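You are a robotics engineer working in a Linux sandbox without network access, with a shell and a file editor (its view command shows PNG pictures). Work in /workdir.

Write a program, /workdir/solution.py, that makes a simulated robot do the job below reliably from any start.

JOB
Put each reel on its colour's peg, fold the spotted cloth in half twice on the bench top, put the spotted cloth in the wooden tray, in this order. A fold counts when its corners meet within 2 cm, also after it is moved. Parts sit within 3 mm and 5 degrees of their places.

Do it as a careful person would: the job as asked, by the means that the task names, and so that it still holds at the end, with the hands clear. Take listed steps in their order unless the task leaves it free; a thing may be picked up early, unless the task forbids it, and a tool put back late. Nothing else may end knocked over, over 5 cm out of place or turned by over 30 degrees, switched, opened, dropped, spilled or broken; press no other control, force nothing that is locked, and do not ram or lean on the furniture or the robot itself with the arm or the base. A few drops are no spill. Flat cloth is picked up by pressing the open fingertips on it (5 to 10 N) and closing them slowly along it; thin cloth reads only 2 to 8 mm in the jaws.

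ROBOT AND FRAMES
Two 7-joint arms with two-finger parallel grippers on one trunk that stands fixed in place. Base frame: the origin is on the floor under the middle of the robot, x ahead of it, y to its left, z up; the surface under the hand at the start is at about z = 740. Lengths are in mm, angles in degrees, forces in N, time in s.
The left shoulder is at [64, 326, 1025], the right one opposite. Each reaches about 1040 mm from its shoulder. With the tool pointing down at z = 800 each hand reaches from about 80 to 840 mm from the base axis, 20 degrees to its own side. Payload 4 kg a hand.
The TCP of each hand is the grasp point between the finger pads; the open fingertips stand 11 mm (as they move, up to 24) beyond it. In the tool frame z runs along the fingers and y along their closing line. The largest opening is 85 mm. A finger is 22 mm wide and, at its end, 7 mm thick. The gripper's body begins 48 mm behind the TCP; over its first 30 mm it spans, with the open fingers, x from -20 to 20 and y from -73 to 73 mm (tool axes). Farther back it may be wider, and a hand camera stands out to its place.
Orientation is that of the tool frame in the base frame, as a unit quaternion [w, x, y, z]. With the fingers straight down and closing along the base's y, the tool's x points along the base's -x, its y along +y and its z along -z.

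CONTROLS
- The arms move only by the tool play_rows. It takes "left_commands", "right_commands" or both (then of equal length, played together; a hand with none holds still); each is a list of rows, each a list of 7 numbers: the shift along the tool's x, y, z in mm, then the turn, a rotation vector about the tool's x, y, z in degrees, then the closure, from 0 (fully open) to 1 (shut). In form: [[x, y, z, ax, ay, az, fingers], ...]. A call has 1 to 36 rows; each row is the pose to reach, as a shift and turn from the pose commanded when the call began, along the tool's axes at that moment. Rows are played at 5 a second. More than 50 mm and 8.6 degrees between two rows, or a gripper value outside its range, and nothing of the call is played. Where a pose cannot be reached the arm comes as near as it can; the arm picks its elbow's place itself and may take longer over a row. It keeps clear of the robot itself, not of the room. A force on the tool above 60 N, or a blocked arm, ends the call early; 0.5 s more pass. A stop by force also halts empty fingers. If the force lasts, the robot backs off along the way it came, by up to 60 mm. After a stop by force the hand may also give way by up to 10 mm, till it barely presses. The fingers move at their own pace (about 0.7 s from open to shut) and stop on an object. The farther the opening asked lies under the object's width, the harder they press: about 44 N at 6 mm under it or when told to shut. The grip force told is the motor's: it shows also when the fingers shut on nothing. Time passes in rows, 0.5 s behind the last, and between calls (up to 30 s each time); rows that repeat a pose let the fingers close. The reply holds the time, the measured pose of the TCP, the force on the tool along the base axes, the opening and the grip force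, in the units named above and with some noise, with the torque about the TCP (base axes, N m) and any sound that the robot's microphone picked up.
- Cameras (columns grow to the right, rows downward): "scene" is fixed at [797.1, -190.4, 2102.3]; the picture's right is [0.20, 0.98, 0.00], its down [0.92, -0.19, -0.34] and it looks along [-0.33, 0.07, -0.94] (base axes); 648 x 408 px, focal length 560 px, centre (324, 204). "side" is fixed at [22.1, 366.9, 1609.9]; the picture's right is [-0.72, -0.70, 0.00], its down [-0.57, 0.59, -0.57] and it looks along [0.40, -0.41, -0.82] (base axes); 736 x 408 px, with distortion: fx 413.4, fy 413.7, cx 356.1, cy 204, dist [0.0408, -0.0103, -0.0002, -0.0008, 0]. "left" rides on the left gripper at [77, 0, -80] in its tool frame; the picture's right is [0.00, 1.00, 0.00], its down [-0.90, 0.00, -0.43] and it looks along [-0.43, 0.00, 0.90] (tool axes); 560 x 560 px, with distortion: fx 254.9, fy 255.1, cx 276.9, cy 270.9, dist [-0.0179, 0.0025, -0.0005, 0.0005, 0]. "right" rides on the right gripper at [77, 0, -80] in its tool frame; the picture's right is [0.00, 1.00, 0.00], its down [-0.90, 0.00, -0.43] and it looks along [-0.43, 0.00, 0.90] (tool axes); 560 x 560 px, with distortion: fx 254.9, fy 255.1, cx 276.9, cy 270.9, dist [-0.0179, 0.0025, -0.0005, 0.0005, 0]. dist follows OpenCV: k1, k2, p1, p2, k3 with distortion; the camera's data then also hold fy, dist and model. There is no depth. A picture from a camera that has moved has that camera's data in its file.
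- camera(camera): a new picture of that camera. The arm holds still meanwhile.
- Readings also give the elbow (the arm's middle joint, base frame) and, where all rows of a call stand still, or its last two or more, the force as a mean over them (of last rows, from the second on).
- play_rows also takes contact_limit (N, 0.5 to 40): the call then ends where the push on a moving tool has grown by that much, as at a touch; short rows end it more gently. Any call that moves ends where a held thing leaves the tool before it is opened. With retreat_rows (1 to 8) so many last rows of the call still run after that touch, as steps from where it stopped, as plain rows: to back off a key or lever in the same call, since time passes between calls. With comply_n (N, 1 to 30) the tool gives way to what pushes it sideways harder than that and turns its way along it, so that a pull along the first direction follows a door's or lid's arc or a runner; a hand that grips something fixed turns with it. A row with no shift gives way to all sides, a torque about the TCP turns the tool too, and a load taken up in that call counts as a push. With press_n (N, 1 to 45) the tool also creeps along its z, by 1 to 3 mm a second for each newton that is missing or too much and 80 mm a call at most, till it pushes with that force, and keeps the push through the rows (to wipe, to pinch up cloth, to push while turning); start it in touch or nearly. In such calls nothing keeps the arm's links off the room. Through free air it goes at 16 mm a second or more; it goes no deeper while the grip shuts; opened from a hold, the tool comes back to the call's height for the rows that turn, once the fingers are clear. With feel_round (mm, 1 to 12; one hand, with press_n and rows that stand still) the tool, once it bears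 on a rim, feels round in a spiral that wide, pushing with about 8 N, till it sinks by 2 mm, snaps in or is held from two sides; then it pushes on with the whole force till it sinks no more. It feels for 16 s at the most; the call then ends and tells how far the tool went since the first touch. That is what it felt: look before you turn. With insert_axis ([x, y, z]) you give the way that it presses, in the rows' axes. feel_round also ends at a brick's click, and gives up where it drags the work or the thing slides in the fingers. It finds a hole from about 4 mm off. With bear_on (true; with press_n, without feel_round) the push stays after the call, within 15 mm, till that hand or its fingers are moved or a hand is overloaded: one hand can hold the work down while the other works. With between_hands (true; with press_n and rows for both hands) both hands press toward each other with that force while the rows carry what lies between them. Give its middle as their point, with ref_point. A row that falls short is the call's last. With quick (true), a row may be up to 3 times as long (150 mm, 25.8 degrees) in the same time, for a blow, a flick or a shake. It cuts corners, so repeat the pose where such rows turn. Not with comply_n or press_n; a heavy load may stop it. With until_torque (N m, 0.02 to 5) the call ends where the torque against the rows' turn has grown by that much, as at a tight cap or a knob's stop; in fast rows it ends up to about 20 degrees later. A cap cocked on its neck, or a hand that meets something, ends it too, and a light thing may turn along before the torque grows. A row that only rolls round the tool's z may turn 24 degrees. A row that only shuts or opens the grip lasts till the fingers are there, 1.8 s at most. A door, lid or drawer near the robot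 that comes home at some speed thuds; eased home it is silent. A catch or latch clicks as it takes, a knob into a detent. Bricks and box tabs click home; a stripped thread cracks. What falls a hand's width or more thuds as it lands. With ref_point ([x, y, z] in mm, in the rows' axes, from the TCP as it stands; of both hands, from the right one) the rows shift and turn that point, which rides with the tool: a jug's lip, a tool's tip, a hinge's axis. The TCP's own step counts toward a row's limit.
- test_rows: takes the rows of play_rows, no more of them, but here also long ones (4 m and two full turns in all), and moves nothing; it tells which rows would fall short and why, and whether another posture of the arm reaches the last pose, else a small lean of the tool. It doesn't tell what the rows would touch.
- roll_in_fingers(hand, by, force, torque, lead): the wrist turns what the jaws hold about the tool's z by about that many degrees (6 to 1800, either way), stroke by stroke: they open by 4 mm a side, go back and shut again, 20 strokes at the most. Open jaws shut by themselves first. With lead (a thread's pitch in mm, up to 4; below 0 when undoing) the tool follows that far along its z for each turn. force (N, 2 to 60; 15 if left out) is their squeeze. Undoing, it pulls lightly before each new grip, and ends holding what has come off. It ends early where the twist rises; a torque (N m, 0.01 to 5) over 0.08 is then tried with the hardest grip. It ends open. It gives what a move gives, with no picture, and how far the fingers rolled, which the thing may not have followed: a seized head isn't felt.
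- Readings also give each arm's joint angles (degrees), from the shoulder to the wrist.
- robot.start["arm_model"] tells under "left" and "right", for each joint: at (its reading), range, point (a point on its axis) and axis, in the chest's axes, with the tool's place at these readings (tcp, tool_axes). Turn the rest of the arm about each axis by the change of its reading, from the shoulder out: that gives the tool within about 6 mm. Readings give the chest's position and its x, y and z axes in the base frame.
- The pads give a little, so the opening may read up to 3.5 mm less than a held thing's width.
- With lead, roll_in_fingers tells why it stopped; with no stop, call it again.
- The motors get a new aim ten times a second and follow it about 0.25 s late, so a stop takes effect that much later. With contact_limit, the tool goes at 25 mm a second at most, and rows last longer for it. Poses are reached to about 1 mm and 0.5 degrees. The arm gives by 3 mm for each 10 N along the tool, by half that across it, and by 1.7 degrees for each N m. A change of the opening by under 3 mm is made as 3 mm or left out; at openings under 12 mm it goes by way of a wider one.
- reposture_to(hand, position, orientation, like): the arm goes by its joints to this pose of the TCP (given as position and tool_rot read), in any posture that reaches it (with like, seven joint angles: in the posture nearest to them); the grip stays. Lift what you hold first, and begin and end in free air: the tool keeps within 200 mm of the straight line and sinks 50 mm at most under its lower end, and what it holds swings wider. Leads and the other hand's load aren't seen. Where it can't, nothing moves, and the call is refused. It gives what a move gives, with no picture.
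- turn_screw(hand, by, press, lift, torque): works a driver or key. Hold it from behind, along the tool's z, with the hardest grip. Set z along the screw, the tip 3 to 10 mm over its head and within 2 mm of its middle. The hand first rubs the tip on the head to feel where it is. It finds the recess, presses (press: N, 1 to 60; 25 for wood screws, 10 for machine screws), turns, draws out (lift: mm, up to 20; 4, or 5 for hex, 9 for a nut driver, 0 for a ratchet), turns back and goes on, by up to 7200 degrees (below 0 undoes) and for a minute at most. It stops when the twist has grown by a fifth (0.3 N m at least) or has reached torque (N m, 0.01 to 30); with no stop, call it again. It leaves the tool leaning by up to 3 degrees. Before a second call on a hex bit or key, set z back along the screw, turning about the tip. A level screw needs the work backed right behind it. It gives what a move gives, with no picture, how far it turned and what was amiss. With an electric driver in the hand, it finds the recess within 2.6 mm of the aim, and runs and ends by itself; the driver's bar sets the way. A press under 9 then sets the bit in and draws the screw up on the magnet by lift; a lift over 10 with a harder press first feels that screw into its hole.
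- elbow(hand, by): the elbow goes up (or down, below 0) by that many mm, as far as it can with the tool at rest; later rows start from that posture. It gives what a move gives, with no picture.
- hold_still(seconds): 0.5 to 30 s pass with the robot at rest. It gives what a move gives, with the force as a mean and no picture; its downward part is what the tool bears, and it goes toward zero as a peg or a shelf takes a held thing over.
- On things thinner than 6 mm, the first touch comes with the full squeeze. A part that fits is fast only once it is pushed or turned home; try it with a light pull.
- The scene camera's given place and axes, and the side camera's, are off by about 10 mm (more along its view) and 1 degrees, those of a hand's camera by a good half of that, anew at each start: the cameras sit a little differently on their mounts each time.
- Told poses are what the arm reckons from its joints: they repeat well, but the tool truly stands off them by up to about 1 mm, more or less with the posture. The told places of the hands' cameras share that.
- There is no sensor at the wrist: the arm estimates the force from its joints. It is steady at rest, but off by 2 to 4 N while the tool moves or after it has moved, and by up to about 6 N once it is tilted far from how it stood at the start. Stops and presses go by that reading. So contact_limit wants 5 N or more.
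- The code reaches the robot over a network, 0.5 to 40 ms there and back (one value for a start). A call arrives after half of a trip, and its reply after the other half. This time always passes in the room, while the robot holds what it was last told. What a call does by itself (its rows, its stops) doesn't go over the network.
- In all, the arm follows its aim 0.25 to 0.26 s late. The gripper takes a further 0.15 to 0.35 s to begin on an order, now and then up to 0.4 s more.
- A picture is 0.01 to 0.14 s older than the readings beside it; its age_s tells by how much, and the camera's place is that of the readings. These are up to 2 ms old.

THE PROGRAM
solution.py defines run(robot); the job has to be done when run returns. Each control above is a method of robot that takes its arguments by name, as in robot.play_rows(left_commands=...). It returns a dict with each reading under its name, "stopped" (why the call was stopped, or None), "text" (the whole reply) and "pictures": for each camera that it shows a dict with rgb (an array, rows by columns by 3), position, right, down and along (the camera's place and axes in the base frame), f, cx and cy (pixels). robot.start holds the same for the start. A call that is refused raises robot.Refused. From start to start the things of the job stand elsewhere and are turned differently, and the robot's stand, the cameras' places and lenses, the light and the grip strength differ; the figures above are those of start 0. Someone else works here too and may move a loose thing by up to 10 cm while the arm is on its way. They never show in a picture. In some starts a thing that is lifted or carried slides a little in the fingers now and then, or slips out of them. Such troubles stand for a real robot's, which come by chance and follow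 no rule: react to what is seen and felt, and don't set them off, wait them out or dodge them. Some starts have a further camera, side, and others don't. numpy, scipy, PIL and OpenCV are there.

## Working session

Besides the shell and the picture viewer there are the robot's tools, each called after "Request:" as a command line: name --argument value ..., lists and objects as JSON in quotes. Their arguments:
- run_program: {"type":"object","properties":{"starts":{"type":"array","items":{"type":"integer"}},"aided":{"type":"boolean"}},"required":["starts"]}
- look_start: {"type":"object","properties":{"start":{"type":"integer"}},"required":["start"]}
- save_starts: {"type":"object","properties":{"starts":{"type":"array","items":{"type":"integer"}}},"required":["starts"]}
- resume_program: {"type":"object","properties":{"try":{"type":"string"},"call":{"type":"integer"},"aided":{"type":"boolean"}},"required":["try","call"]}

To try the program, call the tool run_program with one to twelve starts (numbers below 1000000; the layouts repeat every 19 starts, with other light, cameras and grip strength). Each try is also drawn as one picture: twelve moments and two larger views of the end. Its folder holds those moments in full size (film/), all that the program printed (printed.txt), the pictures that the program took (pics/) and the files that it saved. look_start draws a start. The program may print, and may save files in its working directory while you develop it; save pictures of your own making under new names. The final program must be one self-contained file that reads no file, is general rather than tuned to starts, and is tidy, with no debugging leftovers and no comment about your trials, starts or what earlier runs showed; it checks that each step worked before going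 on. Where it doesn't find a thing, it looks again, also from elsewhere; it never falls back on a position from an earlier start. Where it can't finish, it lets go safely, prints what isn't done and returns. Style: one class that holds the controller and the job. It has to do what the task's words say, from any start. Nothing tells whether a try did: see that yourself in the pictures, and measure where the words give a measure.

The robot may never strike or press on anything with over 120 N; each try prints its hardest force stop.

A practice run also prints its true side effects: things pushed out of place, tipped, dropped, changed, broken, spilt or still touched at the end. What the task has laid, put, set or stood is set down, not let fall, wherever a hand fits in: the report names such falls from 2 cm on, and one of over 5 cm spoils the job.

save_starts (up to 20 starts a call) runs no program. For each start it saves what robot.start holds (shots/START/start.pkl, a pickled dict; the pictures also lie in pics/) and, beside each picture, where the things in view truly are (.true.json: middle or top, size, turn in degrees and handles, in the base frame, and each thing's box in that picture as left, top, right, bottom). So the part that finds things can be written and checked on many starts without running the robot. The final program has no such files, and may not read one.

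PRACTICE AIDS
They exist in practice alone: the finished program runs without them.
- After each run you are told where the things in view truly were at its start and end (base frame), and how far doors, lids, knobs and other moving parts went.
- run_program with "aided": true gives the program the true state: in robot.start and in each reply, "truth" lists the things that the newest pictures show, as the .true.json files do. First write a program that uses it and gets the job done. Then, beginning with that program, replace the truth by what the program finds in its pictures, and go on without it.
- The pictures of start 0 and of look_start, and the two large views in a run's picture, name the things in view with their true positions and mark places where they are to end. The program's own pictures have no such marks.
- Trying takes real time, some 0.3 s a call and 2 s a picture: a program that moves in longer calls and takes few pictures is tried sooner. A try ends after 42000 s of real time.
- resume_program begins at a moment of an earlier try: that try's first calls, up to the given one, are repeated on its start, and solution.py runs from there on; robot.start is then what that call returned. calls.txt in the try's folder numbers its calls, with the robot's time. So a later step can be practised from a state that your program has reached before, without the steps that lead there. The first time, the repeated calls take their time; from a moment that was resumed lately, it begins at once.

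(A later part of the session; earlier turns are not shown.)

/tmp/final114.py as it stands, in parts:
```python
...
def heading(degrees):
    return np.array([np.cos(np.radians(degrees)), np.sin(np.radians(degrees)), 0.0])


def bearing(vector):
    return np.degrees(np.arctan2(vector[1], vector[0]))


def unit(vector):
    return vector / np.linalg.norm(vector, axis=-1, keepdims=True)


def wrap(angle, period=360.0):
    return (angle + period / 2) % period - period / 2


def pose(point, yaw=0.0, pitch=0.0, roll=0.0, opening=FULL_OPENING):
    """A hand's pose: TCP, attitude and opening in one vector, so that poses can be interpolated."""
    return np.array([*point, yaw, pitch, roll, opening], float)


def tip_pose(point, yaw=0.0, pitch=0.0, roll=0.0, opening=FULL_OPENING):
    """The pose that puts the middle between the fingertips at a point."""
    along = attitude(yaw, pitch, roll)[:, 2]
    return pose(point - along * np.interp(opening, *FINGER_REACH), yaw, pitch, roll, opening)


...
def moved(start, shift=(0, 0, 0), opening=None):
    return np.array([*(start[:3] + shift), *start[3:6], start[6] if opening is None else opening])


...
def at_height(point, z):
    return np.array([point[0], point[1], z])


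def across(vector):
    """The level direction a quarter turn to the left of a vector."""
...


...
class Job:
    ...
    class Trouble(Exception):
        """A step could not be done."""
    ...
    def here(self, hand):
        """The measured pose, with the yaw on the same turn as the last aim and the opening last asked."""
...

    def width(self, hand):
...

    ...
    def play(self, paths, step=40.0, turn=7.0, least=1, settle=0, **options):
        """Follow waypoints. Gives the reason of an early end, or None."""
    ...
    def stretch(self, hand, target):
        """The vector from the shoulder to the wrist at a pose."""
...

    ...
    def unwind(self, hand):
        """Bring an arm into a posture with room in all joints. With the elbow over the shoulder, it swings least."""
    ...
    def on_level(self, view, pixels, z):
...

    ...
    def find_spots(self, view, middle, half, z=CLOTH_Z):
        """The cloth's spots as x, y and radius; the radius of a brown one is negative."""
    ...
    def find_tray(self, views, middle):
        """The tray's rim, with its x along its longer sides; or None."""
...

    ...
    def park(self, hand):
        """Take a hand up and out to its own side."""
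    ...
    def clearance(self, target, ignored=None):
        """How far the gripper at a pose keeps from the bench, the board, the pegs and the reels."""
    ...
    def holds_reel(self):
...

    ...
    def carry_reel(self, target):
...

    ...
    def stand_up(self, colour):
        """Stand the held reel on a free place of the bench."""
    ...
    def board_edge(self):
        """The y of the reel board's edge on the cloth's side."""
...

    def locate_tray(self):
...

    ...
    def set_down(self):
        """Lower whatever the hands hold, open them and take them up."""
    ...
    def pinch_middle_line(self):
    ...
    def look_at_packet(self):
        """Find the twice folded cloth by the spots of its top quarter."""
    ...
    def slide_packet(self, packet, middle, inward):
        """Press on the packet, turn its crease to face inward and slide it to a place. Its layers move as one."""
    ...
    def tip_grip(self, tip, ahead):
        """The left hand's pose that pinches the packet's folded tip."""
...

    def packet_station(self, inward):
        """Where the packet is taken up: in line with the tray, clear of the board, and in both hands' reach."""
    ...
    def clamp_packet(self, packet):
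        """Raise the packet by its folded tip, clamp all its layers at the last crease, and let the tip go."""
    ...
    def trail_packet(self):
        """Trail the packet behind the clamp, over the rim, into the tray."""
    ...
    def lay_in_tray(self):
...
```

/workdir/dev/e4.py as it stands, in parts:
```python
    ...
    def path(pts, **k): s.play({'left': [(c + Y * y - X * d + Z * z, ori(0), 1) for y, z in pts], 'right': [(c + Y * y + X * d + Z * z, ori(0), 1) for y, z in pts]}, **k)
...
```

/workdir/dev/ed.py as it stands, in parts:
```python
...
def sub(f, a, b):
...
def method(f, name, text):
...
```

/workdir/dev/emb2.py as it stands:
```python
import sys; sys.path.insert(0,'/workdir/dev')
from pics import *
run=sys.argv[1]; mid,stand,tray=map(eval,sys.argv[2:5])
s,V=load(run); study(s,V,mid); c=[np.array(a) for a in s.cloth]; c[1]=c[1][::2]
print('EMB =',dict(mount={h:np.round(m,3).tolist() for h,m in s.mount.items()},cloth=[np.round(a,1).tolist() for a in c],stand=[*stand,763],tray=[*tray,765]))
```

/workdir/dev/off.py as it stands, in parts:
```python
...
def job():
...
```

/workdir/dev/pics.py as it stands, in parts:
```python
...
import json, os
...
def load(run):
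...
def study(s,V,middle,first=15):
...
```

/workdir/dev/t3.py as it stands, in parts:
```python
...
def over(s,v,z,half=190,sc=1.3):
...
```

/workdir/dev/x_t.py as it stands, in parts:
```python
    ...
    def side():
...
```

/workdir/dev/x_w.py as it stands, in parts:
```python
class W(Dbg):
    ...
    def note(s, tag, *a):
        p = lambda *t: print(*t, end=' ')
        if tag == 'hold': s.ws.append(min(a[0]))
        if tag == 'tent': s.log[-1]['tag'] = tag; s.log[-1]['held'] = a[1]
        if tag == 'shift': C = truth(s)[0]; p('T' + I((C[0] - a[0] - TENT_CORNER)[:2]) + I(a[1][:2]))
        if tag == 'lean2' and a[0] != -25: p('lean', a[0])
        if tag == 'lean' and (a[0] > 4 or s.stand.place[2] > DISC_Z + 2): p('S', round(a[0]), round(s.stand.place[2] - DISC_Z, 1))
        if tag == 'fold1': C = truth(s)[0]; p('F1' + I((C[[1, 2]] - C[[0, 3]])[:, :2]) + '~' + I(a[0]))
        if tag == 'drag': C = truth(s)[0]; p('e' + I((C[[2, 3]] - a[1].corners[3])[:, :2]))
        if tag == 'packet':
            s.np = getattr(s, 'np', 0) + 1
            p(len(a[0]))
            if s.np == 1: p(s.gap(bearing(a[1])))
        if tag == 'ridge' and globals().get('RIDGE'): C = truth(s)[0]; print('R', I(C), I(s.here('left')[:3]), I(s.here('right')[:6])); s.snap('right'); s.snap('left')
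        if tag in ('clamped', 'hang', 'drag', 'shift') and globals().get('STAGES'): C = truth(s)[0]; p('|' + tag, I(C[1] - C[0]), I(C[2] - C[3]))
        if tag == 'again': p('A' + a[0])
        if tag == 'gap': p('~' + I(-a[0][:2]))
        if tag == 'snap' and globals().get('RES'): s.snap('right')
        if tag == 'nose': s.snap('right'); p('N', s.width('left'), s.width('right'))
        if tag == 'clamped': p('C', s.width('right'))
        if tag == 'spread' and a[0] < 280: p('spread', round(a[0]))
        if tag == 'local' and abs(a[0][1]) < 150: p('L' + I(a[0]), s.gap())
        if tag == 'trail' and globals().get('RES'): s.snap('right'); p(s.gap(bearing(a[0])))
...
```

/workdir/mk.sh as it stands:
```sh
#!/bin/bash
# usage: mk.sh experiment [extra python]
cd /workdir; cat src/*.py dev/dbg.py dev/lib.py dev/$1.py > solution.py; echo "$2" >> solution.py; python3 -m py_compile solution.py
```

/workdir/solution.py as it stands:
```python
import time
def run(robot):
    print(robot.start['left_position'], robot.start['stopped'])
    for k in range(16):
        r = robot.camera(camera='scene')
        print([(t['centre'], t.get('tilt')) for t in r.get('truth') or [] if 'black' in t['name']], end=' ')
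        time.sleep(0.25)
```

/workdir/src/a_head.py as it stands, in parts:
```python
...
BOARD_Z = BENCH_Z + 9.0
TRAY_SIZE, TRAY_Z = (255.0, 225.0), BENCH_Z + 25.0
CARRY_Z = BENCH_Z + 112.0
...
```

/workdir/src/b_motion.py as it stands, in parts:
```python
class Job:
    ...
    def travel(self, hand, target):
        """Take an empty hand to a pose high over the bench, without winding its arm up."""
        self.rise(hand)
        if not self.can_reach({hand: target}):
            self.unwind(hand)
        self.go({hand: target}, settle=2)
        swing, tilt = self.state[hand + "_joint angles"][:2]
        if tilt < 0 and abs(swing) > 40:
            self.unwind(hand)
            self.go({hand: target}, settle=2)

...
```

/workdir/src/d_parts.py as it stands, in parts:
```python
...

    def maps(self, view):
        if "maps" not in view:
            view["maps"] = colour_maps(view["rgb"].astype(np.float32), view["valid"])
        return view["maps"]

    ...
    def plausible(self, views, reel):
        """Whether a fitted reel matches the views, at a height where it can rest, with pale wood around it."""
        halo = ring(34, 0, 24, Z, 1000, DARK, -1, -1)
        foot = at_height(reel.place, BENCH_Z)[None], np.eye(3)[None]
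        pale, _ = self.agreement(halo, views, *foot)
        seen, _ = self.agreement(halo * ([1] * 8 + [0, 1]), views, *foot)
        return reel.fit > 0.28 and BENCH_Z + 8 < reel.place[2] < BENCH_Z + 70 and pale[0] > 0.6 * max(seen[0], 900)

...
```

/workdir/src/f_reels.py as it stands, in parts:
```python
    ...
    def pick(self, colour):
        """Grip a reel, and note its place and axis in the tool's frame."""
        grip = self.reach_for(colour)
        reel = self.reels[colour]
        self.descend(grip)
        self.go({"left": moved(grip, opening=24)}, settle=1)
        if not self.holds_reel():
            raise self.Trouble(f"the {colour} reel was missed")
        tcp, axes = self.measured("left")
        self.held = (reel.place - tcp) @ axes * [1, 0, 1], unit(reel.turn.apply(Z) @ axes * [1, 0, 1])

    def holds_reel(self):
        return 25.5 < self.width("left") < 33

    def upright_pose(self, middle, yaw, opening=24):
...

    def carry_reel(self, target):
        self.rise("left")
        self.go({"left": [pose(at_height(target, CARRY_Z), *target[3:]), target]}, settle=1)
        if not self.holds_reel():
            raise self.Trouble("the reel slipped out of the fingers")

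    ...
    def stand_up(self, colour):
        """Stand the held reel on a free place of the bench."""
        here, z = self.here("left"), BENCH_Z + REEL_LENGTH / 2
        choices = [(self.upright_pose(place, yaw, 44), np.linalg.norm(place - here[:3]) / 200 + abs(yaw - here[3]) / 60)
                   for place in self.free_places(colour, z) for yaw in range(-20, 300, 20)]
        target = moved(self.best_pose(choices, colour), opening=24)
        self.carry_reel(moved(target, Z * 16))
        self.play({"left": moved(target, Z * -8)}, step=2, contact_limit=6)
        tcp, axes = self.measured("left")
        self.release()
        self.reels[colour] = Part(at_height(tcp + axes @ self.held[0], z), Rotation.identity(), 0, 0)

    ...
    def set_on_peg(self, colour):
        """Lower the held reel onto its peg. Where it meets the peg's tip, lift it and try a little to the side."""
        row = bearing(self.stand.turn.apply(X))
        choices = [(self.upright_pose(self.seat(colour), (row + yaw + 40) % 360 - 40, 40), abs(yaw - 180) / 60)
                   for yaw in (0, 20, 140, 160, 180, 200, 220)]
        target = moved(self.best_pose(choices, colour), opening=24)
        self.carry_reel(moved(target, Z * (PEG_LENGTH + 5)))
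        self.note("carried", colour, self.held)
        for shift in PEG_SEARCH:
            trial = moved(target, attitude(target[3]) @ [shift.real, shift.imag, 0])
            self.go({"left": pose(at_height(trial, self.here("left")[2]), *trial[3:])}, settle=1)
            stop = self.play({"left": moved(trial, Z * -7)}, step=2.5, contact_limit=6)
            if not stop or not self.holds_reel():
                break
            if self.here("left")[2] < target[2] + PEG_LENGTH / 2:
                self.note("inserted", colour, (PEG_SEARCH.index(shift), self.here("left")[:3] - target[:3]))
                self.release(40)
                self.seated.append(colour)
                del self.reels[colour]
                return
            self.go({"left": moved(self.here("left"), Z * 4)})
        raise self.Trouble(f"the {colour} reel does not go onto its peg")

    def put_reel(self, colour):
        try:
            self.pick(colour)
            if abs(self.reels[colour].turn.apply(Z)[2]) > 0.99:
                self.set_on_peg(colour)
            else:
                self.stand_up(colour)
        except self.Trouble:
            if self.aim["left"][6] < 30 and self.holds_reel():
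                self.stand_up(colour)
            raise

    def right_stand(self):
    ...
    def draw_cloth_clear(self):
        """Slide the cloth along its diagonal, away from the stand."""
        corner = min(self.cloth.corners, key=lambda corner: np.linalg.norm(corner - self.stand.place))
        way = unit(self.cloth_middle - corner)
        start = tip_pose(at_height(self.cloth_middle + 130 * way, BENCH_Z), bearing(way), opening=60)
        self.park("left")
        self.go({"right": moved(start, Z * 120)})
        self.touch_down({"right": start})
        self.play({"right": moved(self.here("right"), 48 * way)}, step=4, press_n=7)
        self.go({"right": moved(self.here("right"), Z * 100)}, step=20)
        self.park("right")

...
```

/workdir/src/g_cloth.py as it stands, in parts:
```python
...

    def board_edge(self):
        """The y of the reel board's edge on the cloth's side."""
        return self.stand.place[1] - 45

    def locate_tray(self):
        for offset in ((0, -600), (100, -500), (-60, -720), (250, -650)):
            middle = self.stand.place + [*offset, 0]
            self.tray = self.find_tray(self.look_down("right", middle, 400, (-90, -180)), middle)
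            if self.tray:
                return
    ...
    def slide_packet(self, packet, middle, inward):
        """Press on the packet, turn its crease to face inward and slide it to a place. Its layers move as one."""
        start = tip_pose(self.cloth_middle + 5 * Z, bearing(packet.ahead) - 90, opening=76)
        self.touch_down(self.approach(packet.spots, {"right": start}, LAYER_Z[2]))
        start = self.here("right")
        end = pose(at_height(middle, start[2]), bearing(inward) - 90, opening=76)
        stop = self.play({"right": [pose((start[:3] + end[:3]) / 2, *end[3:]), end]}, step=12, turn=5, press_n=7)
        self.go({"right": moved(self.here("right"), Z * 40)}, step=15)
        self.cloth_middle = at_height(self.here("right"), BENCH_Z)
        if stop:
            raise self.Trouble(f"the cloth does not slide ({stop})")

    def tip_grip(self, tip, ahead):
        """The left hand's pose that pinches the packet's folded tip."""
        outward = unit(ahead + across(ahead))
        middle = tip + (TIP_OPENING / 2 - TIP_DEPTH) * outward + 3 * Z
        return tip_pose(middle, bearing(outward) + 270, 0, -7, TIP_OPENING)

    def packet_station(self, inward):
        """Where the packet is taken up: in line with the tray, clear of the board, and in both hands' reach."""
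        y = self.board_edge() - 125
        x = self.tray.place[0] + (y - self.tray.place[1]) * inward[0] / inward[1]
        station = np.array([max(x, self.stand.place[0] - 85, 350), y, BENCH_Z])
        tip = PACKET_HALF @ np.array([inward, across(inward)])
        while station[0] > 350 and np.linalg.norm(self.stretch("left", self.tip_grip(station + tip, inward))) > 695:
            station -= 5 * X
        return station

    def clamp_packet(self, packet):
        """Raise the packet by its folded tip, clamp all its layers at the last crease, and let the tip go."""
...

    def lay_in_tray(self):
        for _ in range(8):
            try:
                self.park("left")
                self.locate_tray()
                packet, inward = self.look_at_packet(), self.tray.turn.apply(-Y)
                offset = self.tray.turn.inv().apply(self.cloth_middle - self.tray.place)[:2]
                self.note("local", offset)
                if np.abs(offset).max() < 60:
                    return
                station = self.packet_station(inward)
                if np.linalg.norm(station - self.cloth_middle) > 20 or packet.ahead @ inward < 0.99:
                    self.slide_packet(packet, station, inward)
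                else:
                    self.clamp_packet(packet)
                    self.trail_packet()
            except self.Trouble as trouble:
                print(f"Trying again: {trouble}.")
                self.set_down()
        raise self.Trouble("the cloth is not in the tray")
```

Request:
resume_program --try "114_start140" --call 168 --aided true

```text
start 140: the program ran to its end; ended at 217 s after 16 calls; force stops 0; side effects: reel black on the floor; picture: runs/116_start140/film.png
truly, at the start (base frame, mm): red waxed thread reel middle [440.0, 265.0, 754.0], turned -6.0 degrees; yellow waxed thread reel middle [528.0, 189.0, 769.0], turned -165.0 degrees; blue waxed thread reel middle [279.0, 239.0, 760.0], turned 156.0 degrees; green waxed thread reel middle [381.0, 263.0, 754.0], turned 176.0 degrees; black waxed thread reel middle [426.0, 162.0, 769.0], turned 82.0 degrees; spotted cloth middle [489.0, -204.0, 744.0], its own corners [[398.0, 21.0, 741.0], [292.0, -326.0, 742.0], [571.0, -411.0, 746.0], [681.0, -77.0, 742.0]], 100% lying open; bench top top [635.0, -205.0, 740.0], turned -90.0 degrees; sewing tray top [470.0, -455.0, 745.0], turned -87.0 degrees; reel board middle [435.0, 150.0, 747.0], turned -90.0 degrees; reel stand middle [435.0, 110.0, 771.0], turned -90.0 degrees; wooden tray middle [470.0, -455.0, 752.0], turned -87.0 degrees
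truly, at the end (base frame, mm): red waxed thread reel middle [524.0, 323.0, 760.0], turned -55.0 degrees; yellow waxed thread reel middle [386.0, 110.0, 783.0], turned -165.0 degrees; blue waxed thread reel middle [435.0, 110.0, 783.0], turned 155.0 degrees; green waxed thread reel middle [345.0, 274.0, 760.0], turned 125.0 degrees; black waxed thread reel middle [533.0, 1263.0, 15.0], turned 66.0 degrees; spotted cloth middle [489.0, -204.0, 744.0], its own corners [[398.0, 21.0, 741.0], [292.0, -326.0, 742.0], [571.0, -411.0, 746.0], [681.0, -77.0, 742.0]], 100% lying open; bench top top [635.0, -205.0, 740.0], turned -90.0 degrees; sewing tray top [470.0, -455.0, 745.0], turned -87.0 degrees; reel stand middle [435.0, 110.0, 771.0], turned -90.0 degrees; reel board middle [435.0, 150.0, 747.0], turned -90.0 degrees; wooden tray middle [470.0, -455.0, 752.0], turned -87.0 degrees; teal t-shirt middle [629.0, -696.0, 772.0], its own corners (two of the hem, then the upper outer ends) [[541.0, -704.0, 742.0], [614.0, -691.0, 741.0], [674.0, -794.0, 741.0], [570.0, -620.0, 741.0]], the middle of its top edge [716.0, -719.0, 742.0], 21% lying open
[450.5, 148.7, 852.0] stopped in row 3 (left hand): the held thing left the tool; the commanded pose is now the measured one
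[([387.0, 294.0, 757.0], 90)] [([391.0, 385.0, 755.0], 90)] [([392.0, 470.0, 679.0], 96)] [([384.0, 553.0, 40.0], 105)] [([317.0, 638.0, 77.0], 61)] [([347.0, 731.0, 36.0], 110)] [([347.0, 822.0, 21.0], 80)] [([369.0, 889.0, 15.0], 90)] [([396.0, 949.0, 15.0], 90)] [([420.0, 1005.0, 15.0], 90)] [([443.0, 1056.0, 15.0], 90)] [([464.0, 1106.0, 15.0], 90)] [([484.0, 1151.0, 15.0], 90)] [([501.0, 1190.0, 15.0], 90)] [([518.0, 1228.0, 15.0], 90)] [([533.0, 1261.0, 15.0], 90)]
```

```bash
cd /workdir; cat > /tmp/a.py <<'E'
import sys; sys.path.insert(0,'/workdir/dev')
from pics import *
from multiprocessing import Pool
def one(n):
    st=pickle.load(open(f'/workdir/shots/{n%19}/start.pkl','rb'))
    s,V=load(f'114_start{n}'); vs=list(V.values())
    mid=s.on_level(vs[2],[[277,200]],CLOTH_Z)[0]
    sp=s.find_spots(vs[2],mid,400); mid=(sp.min(0)+sp.max(0))/2
    if not study(s,V,mid[:2]): return n,'no'
    g=s.on_level(vs[-1],[[277,200]],CLOTH_Z)[0]
    s.tray=s.find_tray(vs[-4:-2],g); s.cloth_middle=g; s.look_down=lambda *a: vs[-2:]; s.note=lambda *a:0
    p=s.look_at_packet()
    return n, s.tray.place[:2].round(), s.tray.turn.inv().apply(s.cloth_middle-s.tray.place)[:2].round(), round(wrap(bearing(p.ahead)-bearing(s.tray.turn.apply(-Y)))), s.tray.turn.inv().apply(p.corner-s.tray.place)[:2].round()
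for r in Pool(4).map(one,[133,134,135,136,137,141,143,147,149,151]): print(*r)
E
nproc; time python3 /tmp/a.py
```

```text
2
133 [ 392. -424.] [  3. -10.] -6 [-75.  69.]
134 [ 489. -574.] [ 3. -6.] -4 [-76.  72.]
135 [ 492. -510.] [ 4. -2.] -3 [-77.  74.]
136 [ 380. -516.] [  1. -12.] -4 [-78.  65.]
137 [ 350. -518.] [ 2. -6.] -6 [-76.  71.]
141 [ 435. -406.] [  4. -11.] -6 [-73.  68.]
143 [ 335. -466.] [-1. -5.] -4 [-81.  71.]
147 [ 492. -518.] [ 2. -6.] -4 [-78.  69.]
149 [ 405. -500.] [ 0. -3.] -4 [-79.  73.]
151 [ 495. -577.] [26. 20.] -10 [-46. 103.]
real	0m29.445s
user	0m53.138s
sys	0m3.375s
```

```bash
cd /workdir; cat dev/ed.py; cat > /tmp/e.py <<'E'
import sys; sys.path.insert(0,'/workdir/dev')
from ed import *
sub(B,'''        swing, tilt = self.state[hand + "_joint angles"][:2]
        if tilt < 0 and abs(swing) > 40:
''','''        swing, tilt, *_, wrist, _ = self.state[hand + "_joint angles"]
        if wrist < 0 or tilt < 0 and abs(swing) > 40:
''')
sub(M,'''                self.park("left")
                self.pinch_middle_line()''','''                self.unwind("left")
                self.park("left")
                self.pinch_middle_line()''')
sub(G,'''    def board_edge(self):
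        """The y of the reel board's edge on the cloth's side."""
        return self.stand.place[1] - 45

''','')
sub(D,'''    def maps(self, view):''','''    def board_edge(self):
        """The y of the reel board's edge on the cloth's side."""
        return self.stand.place[1] - 45

    def bench_edge(self):
        """The x of the bench's near edge."""
        return self.stand.place[0] - 195

    def maps(self, view):''')
sub(D,'''        """Whether a fitted reel matches the views, at a height where it can rest, with pale wood around it."""''',
'''        """Whether a fitted reel matches the views, at a place where it can rest, with pale wood around it."""''')
sub(D,'''        return reel.fit > 0.28 and BENCH_Z + 8 < reel.place[2] < BENCH_Z + 70 and pale[0] > 0.6 * max(seen[0], 900)''',
'''        rests = reel.place[0] > self.bench_edge() and BENCH_Z + 8 < reel.place[2] < BENCH_Z + 70
        return reel.fit > 0.28 and rests and pale[0] > 0.6 * max(seen[0], 900)''')
method(G,'tip_grip','''    def tip_grip(self, tip, ahead):
        """The left hand's pose that pinches the packet's folded tip; it leans outward as far as the reach allows."""
        outward = unit(ahead + across(ahead))
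        middle = tip + (TIP_OPENING / 2 - TIP_DEPTH) * outward + 3 * Z
        poses = [tip_pose(middle, bearing(outward) + 270, 0, roll, TIP_OPENING) for roll in range(-7, 1)]
        return next((p for p in poses if np.linalg.norm(self.stretch("left", p)) < 712), poses[-1])
''')
method(G,'packet_station','''    def packet_station(self, inward):
        """Where the packet is taken up: on the bench, in line with the tray, and in both hands' reach."""
        y = self.board_edge() - 125
        x = self.tray.place[0] + (y - self.tray.place[1]) * inward[0] / inward[1]
        least = np.array([max(self.bench_edge() + PACKET_HALF[1] - 5, 350), y + 25, BENCH_Z])
        tip = PACKET_HALF @ np.array([inward, across(inward)])
        for station in np.linspace([max(x, self.bench_edge() + 110, 350), y, BENCH_Z], least, 20):
            if np.linalg.norm(self.stretch("left", self.tip_grip(station + tip, inward))) < 695:
                break
        return station
''')
sub(G,'''tip_pose(self.cloth_middle + 5 * Z, bearing(packet.ahead) - 90, opening=76)''','''tip_pose(at_height(self.cloth_middle, middle[2] + 5), bearing(packet.ahead) - 90, opening=76)''')
method(G,'lay_in_tray','''    def lay_in_tray(self):
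        for _ in range(8):
            try:
                self.park("left")
                self.locate_tray()
                packet, inward = self.look_at_packet(), self.tray.turn.apply(-Y)
                offset = self.tray.turn.inv().apply(self.cloth_middle - self.tray.place)[:2]
                self.note("local", offset)
                if np.abs(offset).max() < 18:
                    return
                station = self.packet_station(inward)
                if np.abs(offset).max() < 90:
                    self.slide_packet(packet, at_height(self.tray.place + 6 * inward, TRAY_FLOOR_Z), inward)
                elif np.linalg.norm(station - self.cloth_middle) > 20 or packet.ahead @ inward < 0.99:
                    self.slide_packet(packet, station, inward)
                else:
                    self.clamp_packet(packet)
                    self.trail_packet()
            except self.Trouble as trouble:
                print(f"Trying again: {trouble}.")
                self.set_down()
        raise self.Trouble("the cloth is not in the tray")
''')
sub(H,'''TRAY_SIZE, TRAY_Z = (255.0, 225.0), BENCH_Z + 25.0''','''TRAY_SIZE, TRAY_Z, TRAY_FLOOR_Z = (255.0, 225.0), BENCH_Z + 25.0, BENCH_Z + 5.0''')
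E
python3 /tmp/e.py; cat > /tmp/a.py <<'E'
import sys; sys.path.insert(0,'/workdir/dev')
from pics import *
s=job(); s.shoulder={'left':np.array([60,335,1025.])}
for stand in ((535,10),(485,10),(535,60),(485,60),(435,60),(385,60),(535,160)):
  out=[]
  for turn in (-10,0,10):
    s.stand=Part(np.array([*stand,763.]),0,0,0); s.tray=Part(np.array([stand[0]-10,stand[1]-580,765.]),0,0,0); inward=heading(turn-90)
    st=s.packet_station(inward); g=s.tip_grip(st+PACKET_HALF@np.array([inward,across(inward)]),inward)
    out.append(f"{(st-s.stand.place)[:2].round()} roll{g[5]} {np.linalg.norm(s.stretch('left',g)):.0f}")
  print(stand,out)
E
python3 /tmp/a.py
```

```text
import re
def sub(f, a, b):
    s = open(f).read(); assert s.count(a) == 1, (f, a, s.count(a)); open(f, 'w').write(s.replace(a, b))
def method(f, name, text):
    s = open(f).read(); m = re.search(r'^    def %s\(.*?(?=^    def |^    # ---|^def |\Z)' % name, s, flags=re.S | re.M); assert m, name
    tail = s[m.end():]; open(f, 'w').write(s[:m.start()] + (text.strip('\n') + ('\n\n' if tail else '\n') if text else '') + tail)
H, T, B, C, D, E, F, G, M = ('/workdir/src/' + n + '.py' for n in 'a_head a_tools b_motion c_sight d_parts e_survey f_reels g_cloth h_main'.split())
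(535, 10) ['[-110. -145.] roll-2.0 710', '[-110. -145.] roll-2.0 708', '[-110. -145.] roll-3.0 709']
(485, 10) ['[-110. -145.] roll-7.0 709', '[-110. -145.] roll-7.0 706', '[-110. -145.] roll-7.0 699']
(535, 60) ['[-110. -145.] roll-7.0 700', '[-110. -145.] roll-7.0 699', '[-110. -145.] roll-7.0 695']
(485, 60) ['[ -83. -149.] roll-7.0 689', '[ -78. -153.] roll-7.0 693', '[ -85. -167.] roll-7.0 694']
(435, 60) ['[ -31. -154.] roll-7.0 694', '[ -38. -161.] roll-7.0 693', '[ -82. -170.] roll-7.0 665']
(385, 60) ['[  11. -157.] roll-7.0 691', '[ -10. -170.] roll-7.0 686', '[ -35. -170.] roll-7.0 664']
(535, 160) ['[ -37. -156.] roll-7.0 689', '[ -42. -162.] roll-7.0 693', '[ -82. -170.] roll-7.0 665']
```

```bash
cd /workdir; cat > /tmp/e.py <<'E'
import sys; sys.path.insert(0,'/workdir/dev')
from ed import *
method(F,'holds_reel','''    def holds_reel(self):
        return self.aim["left"][6] < 25.5 < self.width("left") < 33
''')
method(F,'carry_reel','''    def carry_reel(self, colour, *goals):
        """Carry the held reel to some poses, no higher than its way asks: one that falls far rolls off the bench."""
        start = self.here("left")
        for height in np.linspace(start[2] + 12, max(start[2] + 12, CARRY_Z), 10):
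            way = [pose(at_height(end, height), *end[3:]) for end in (start, goals[0])]
            if all(self.clearance(moved(point, Z * -16), colour) > 9 for point in np.linspace(*way, 20)):
                break
        self.note("carry", height)
        stop = self.play({"left": [*way, *goals]}, step=25, settle=1)
        if not self.holds_reel():
            raise self.Trouble(f"the {colour} reel slipped out of the fingers")
        if stop:
            raise self.Trouble(f"the {colour} reel was stopped on its way ({stop})")
''')
sub(F,'self.carry_reel(moved(target, Z * 16))','self.carry_reel(colour, moved(target, Z * 16))')
sub(F,'''        self.carry_reel(moved(target, Z * (PEG_LENGTH + 5)))
''','''        over = moved(target, Z * (PEG_LENGTH + 5))
        self.carry_reel(colour, moved(over, Y * np.copysign(48, self.here("left")[1] - over[1])), over)
''')
sub(F,'''            if self.aim["left"][6] < 30 and self.holds_reel():
                self.stand_up(colour)
            raise
''','''            if self.holds_reel():
                self.stand_up(colour)
            raise
        finally:
            if self.holds_reel():
                self.set_down()
''')
sub('/workdir/dev/x_w.py',"        if tag == 'again':","        if tag == 'carry': p('h%.0f' % (a[0] - BENCH_Z))\n        if tag == 'again':")
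E
python3 /tmp/e.py; python3 dev/emb2.py 114_start151 540,-250 537,9 497,-576 > /tmp/emb; ./mk.sh x_w "REELS=1; RES='''s.lay_in_tray()'''" && cat /tmp/emb >> solution.py; sed -n 275,292p runs/114_start151/calls.txt | awk '{printf "%s:%s:%s ", $1,$2,substr($4,1,1)}'
```

```text
275:370.7:t 276:374.2:p 277:374.3:c 278:375.1:p 279:375.1:t 280:376.3:p 281:376.3:t 282:379.4:p 283:379.5:c 284:379.5:t 285:383.0:p 286:383.1:c 287:383.4:t 288:386.6:p 289:386.6:c 290:386.6:t 291:390.2:p 292:390.2:c 
```

Request:
resume_program --try "114_start151" --call 280 --aided true

```text
start 151: the program ran to its end; ended at 504 s after 100 calls; force stops 0; side effects: none; picture: runs/117_start151/film.png
truly, at the start (base frame, mm): red waxed thread reel middle [535.0, 95.0, 769.0], turned -90.0 degrees; yellow waxed thread reel middle [538.0, 173.0, 754.0], turned -1.0 degrees; blue waxed thread reel middle [379.0, 146.0, 760.0], turned 69.0 degrees; green waxed thread reel middle [647.0, 77.0, 769.0], turned -173.0 degrees; black waxed thread reel middle [459.0, 117.0, 769.0], turned -6.0 degrees; spotted cloth middle [526.0, -290.0, 742.0], its own corners [[465.0, -55.0, 741.0], [313.0, -384.0, 740.0], [586.0, -471.0, 795.0], [733.0, -188.0, 742.0]], 100% lying open; bench top top [735.0, -305.0, 740.0], turned -90.0 degrees; sewing tray top [497.0, -576.0, 745.0], turned -95.0 degrees; reel board middle [535.0, 50.0, 747.0], turned -90.0 degrees; reel stand middle [535.0, 10.0, 771.0], turned -90.0 degrees; wooden tray middle [497.0, -576.0, 752.0], turned -95.0 degrees
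truly, at the end (base frame, mm): red waxed thread reel middle [439.0, 10.0, 783.0], turned -90.0 degrees; yellow waxed thread reel middle [488.0, 10.0, 783.0], turned -25.0 degrees; blue waxed thread reel middle [537.0, 10.0, 783.0], turned 79.0 degrees; green waxed thread reel middle [587.0, 10.0, 783.0], turned -172.0 degrees; black waxed thread reel middle [635.0, 9.0, 783.0], turned -6.0 degrees; spotted cloth middle [495.0, -577.0, 750.0], its own corners [[416.0, -491.0, 749.0], [419.0, -503.0, 752.0], [414.0, -497.0, 746.0], [419.0, -498.0, 748.0]], 27% lying open; bench top top [735.0, -305.0, 740.0], turned -90.0 degrees; sewing tray top [497.0, -576.0, 745.0], turned -95.0 degrees; wooden tray middle [497.0, -576.0, 752.0], turned -95.0 degrees; reel stand middle [537.0, 9.0, 771.0], turned -90.0 degrees; reel board middle [537.0, 49.0, 747.0], turned -90.0 degrees; teal t-shirt middle [729.0, -796.0, 772.0], its own corners (two of the hem, then the upper outer ends) [[642.0, -803.0, 742.0], [714.0, -791.0, 741.0], [775.0, -894.0, 741.0], [670.0, -720.0, 741.0]], the middle of its top edge [816.0, -819.0, 742.0], 21% lying open
22 G13[[-12,-5],[-10,-6],[-9,-2]] 22 N 2.9 3.3 G13[[-12,-4],[-9,-6],[-8,-1]] G13[[-12,-5],[-8,-6],[-7,-1]] G13[[-12,-5],[-5,-6],[-5,-1]] 22 L[2,-3] G13[[-3,12],[-5,6],[0,5]] wmin 2.9
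```

Request:
resume_program --try "114_start151" --call 363 --aided true

```text
start 151: the program ran to its end; ended at 537 s after 42 calls; force stops 0; side effects: none; picture: runs/118_start151/film.png
truly, at the start (base frame, mm): red waxed thread reel middle [535.0, 95.0, 769.0], turned -90.0 degrees; yellow waxed thread reel middle [538.0, 173.0, 754.0], turned -1.0 degrees; blue waxed thread reel middle [379.0, 146.0, 760.0], turned 69.0 degrees; green waxed thread reel middle [647.0, 77.0, 769.0], turned -173.0 degrees; black waxed thread reel middle [459.0, 117.0, 769.0], turned -6.0 degrees; spotted cloth middle [526.0, -290.0, 742.0], its own corners [[465.0, -55.0, 741.0], [313.0, -384.0, 740.0], [586.0, -471.0, 795.0], [733.0, -188.0, 742.0]], 100% lying open; bench top top [735.0, -305.0, 740.0], turned -90.0 degrees; sewing tray top [497.0, -576.0, 745.0], turned -95.0 degrees; reel board middle [535.0, 50.0, 747.0], turned -90.0 degrees; reel stand middle [535.0, 10.0, 771.0], turned -90.0 degrees; wooden tray middle [497.0, -576.0, 752.0], turned -95.0 degrees
truly, at the end (base frame, mm): red waxed thread reel middle [439.0, 10.0, 783.0], turned -90.0 degrees; yellow waxed thread reel middle [488.0, 10.0, 783.0], turned -25.0 degrees; blue waxed thread reel middle [537.0, 10.0, 783.0], turned 79.0 degrees; green waxed thread reel middle [587.0, 10.0, 783.0], turned -172.0 degrees; black waxed thread reel middle [635.0, 9.0, 783.0], turned -6.0 degrees; spotted cloth middle [495.0, -570.0, 749.0], its own corners [[419.0, -488.0, 750.0], [419.0, -508.0, 752.0], [409.0, -483.0, 746.0], [416.0, -486.0, 748.0]], 29% lying open; bench top top [735.0, -305.0, 740.0], turned -90.0 degrees; sewing tray top [497.0, -576.0, 745.0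], turned -95.0 degrees; wooden tray middle [497.0, -576.0, 752.0], turned -95.0 degrees; reel stand middle [537.0, 9.0, 771.0], turned -90.0 degrees; reel board middle [537.0, 49.0, 747.0], turned -90.0 degrees; teal t-shirt middle [729.0, -796.0, 772.0], its own corners (two of the hem, then the upper outer ends) [[642.0, -803.0, 742.0], [714.0, -791.0, 741.0], [775.0, -894.0, 741.0], [670.0, -720.0, 741.0]], the middle of its top edge [816.0, -819.0, 742.0], 21% lying open
19 G18[[-6,-1],[-6,-11],[-6,-4]] L[24,20] G18[[1,6],[-9,9],[-2,7]] 20 L[3,-6] G28[[0,20],[-10,25],[-3,22]] wmin 0
```

```bash
cd /workdir; ls runs | tail -4; python3 - <<'E'
import sys; sys.path.insert(0,'/workdir/dev')
from ed import *
sub(G,'np.abs(offset).max() < 18','np.abs(offset).max() < 30')
E
grep -n "def carry_reel" -A16 src/f_reels.py; grep -n "def lay_in_tray" -A24 src/g_cloth.py; python3 final.py
```

```text
115_start138
116_start140
117_start151
118_start151
136:    def carry_reel(self, colour, *goals):
137-        """Carry the held reel to some poses, no higher than its way asks: one that falls far rolls off the bench."""
138-        start = self.here("left")
139-        for height in np.linspace(start[2] + 12, max(start[2] + 12, CARRY_Z), 10):
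140-            way = [pose(at_height(end, height), *end[3:]) for end in (start, goals[0])]
141-            if all(self.clearance(moved(point, Z * -16), colour) > 9 for point in np.linspace(*way, 20)):
142-                break
143-        self.note("carry", height)
144-        stop = self.play({"left": [*way, *goals]}, step=25, settle=1)
145-        if not self.holds_reel():
146-            raise self.Trouble(f"the {colour} reel slipped out of the fingers")
147-        if stop:
148-            raise self.Trouble(f"the {colour} reel was stopped on its way ({stop})")
149-
150-    def release(self, opening=44):
151-        start = self.here("left")
152-        self.go({"left": moved(start, opening=opening)}, settle=1)
329:    def lay_in_tray(self):
330-        for _ in range(8):
331-            try:
332-                self.park("left")
333-                self.locate_tray()
334-                packet, inward = self.look_at_packet(), self.tray.turn.apply(-Y)
335-                offset = self.tray.turn.inv().apply(self.cloth_middle - self.tray.place)[:2]
336-                self.note("local", offset)
337-                if np.abs(offset).max() < 30:
338-                    return
339-                station = self.packet_station(inward)
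340-                if np.abs(offset).max() < 90:
341-                    self.slide_packet(packet, at_height(self.tray.place + 6 * inward, TRAY_FLOOR_Z), inward)
342-                elif np.linalg.norm(station - self.cloth_middle) > 20 or packet.ahead @ inward < 0.99:
343-                    self.slide_packet(packet, station, inward)
344-                else:
345-                    self.clamp_packet(packet)
346-                    self.trail_packet()
347-            except self.Trouble as trouble:
348-                print(f"Trying again: {trouble}.")
349-                self.set_down()
350-        raise self.Trouble("the cloth is not in the tray")
unused set()
undefined {'goals'}
self? set() lines 1503
```

```bash
cd /workdir; python3 - <<'E'
import sys; sys.path.insert(0,'/workdir/dev')
from ed import *
sub(F,'no higher than its way asks: one that falls far rolls off the bench.','no higher than its way asks, so that it has not far to fall.')
E
python3 final.py
```

```text
unused set()
undefined {'goals'}
self? set() lines 1503
```

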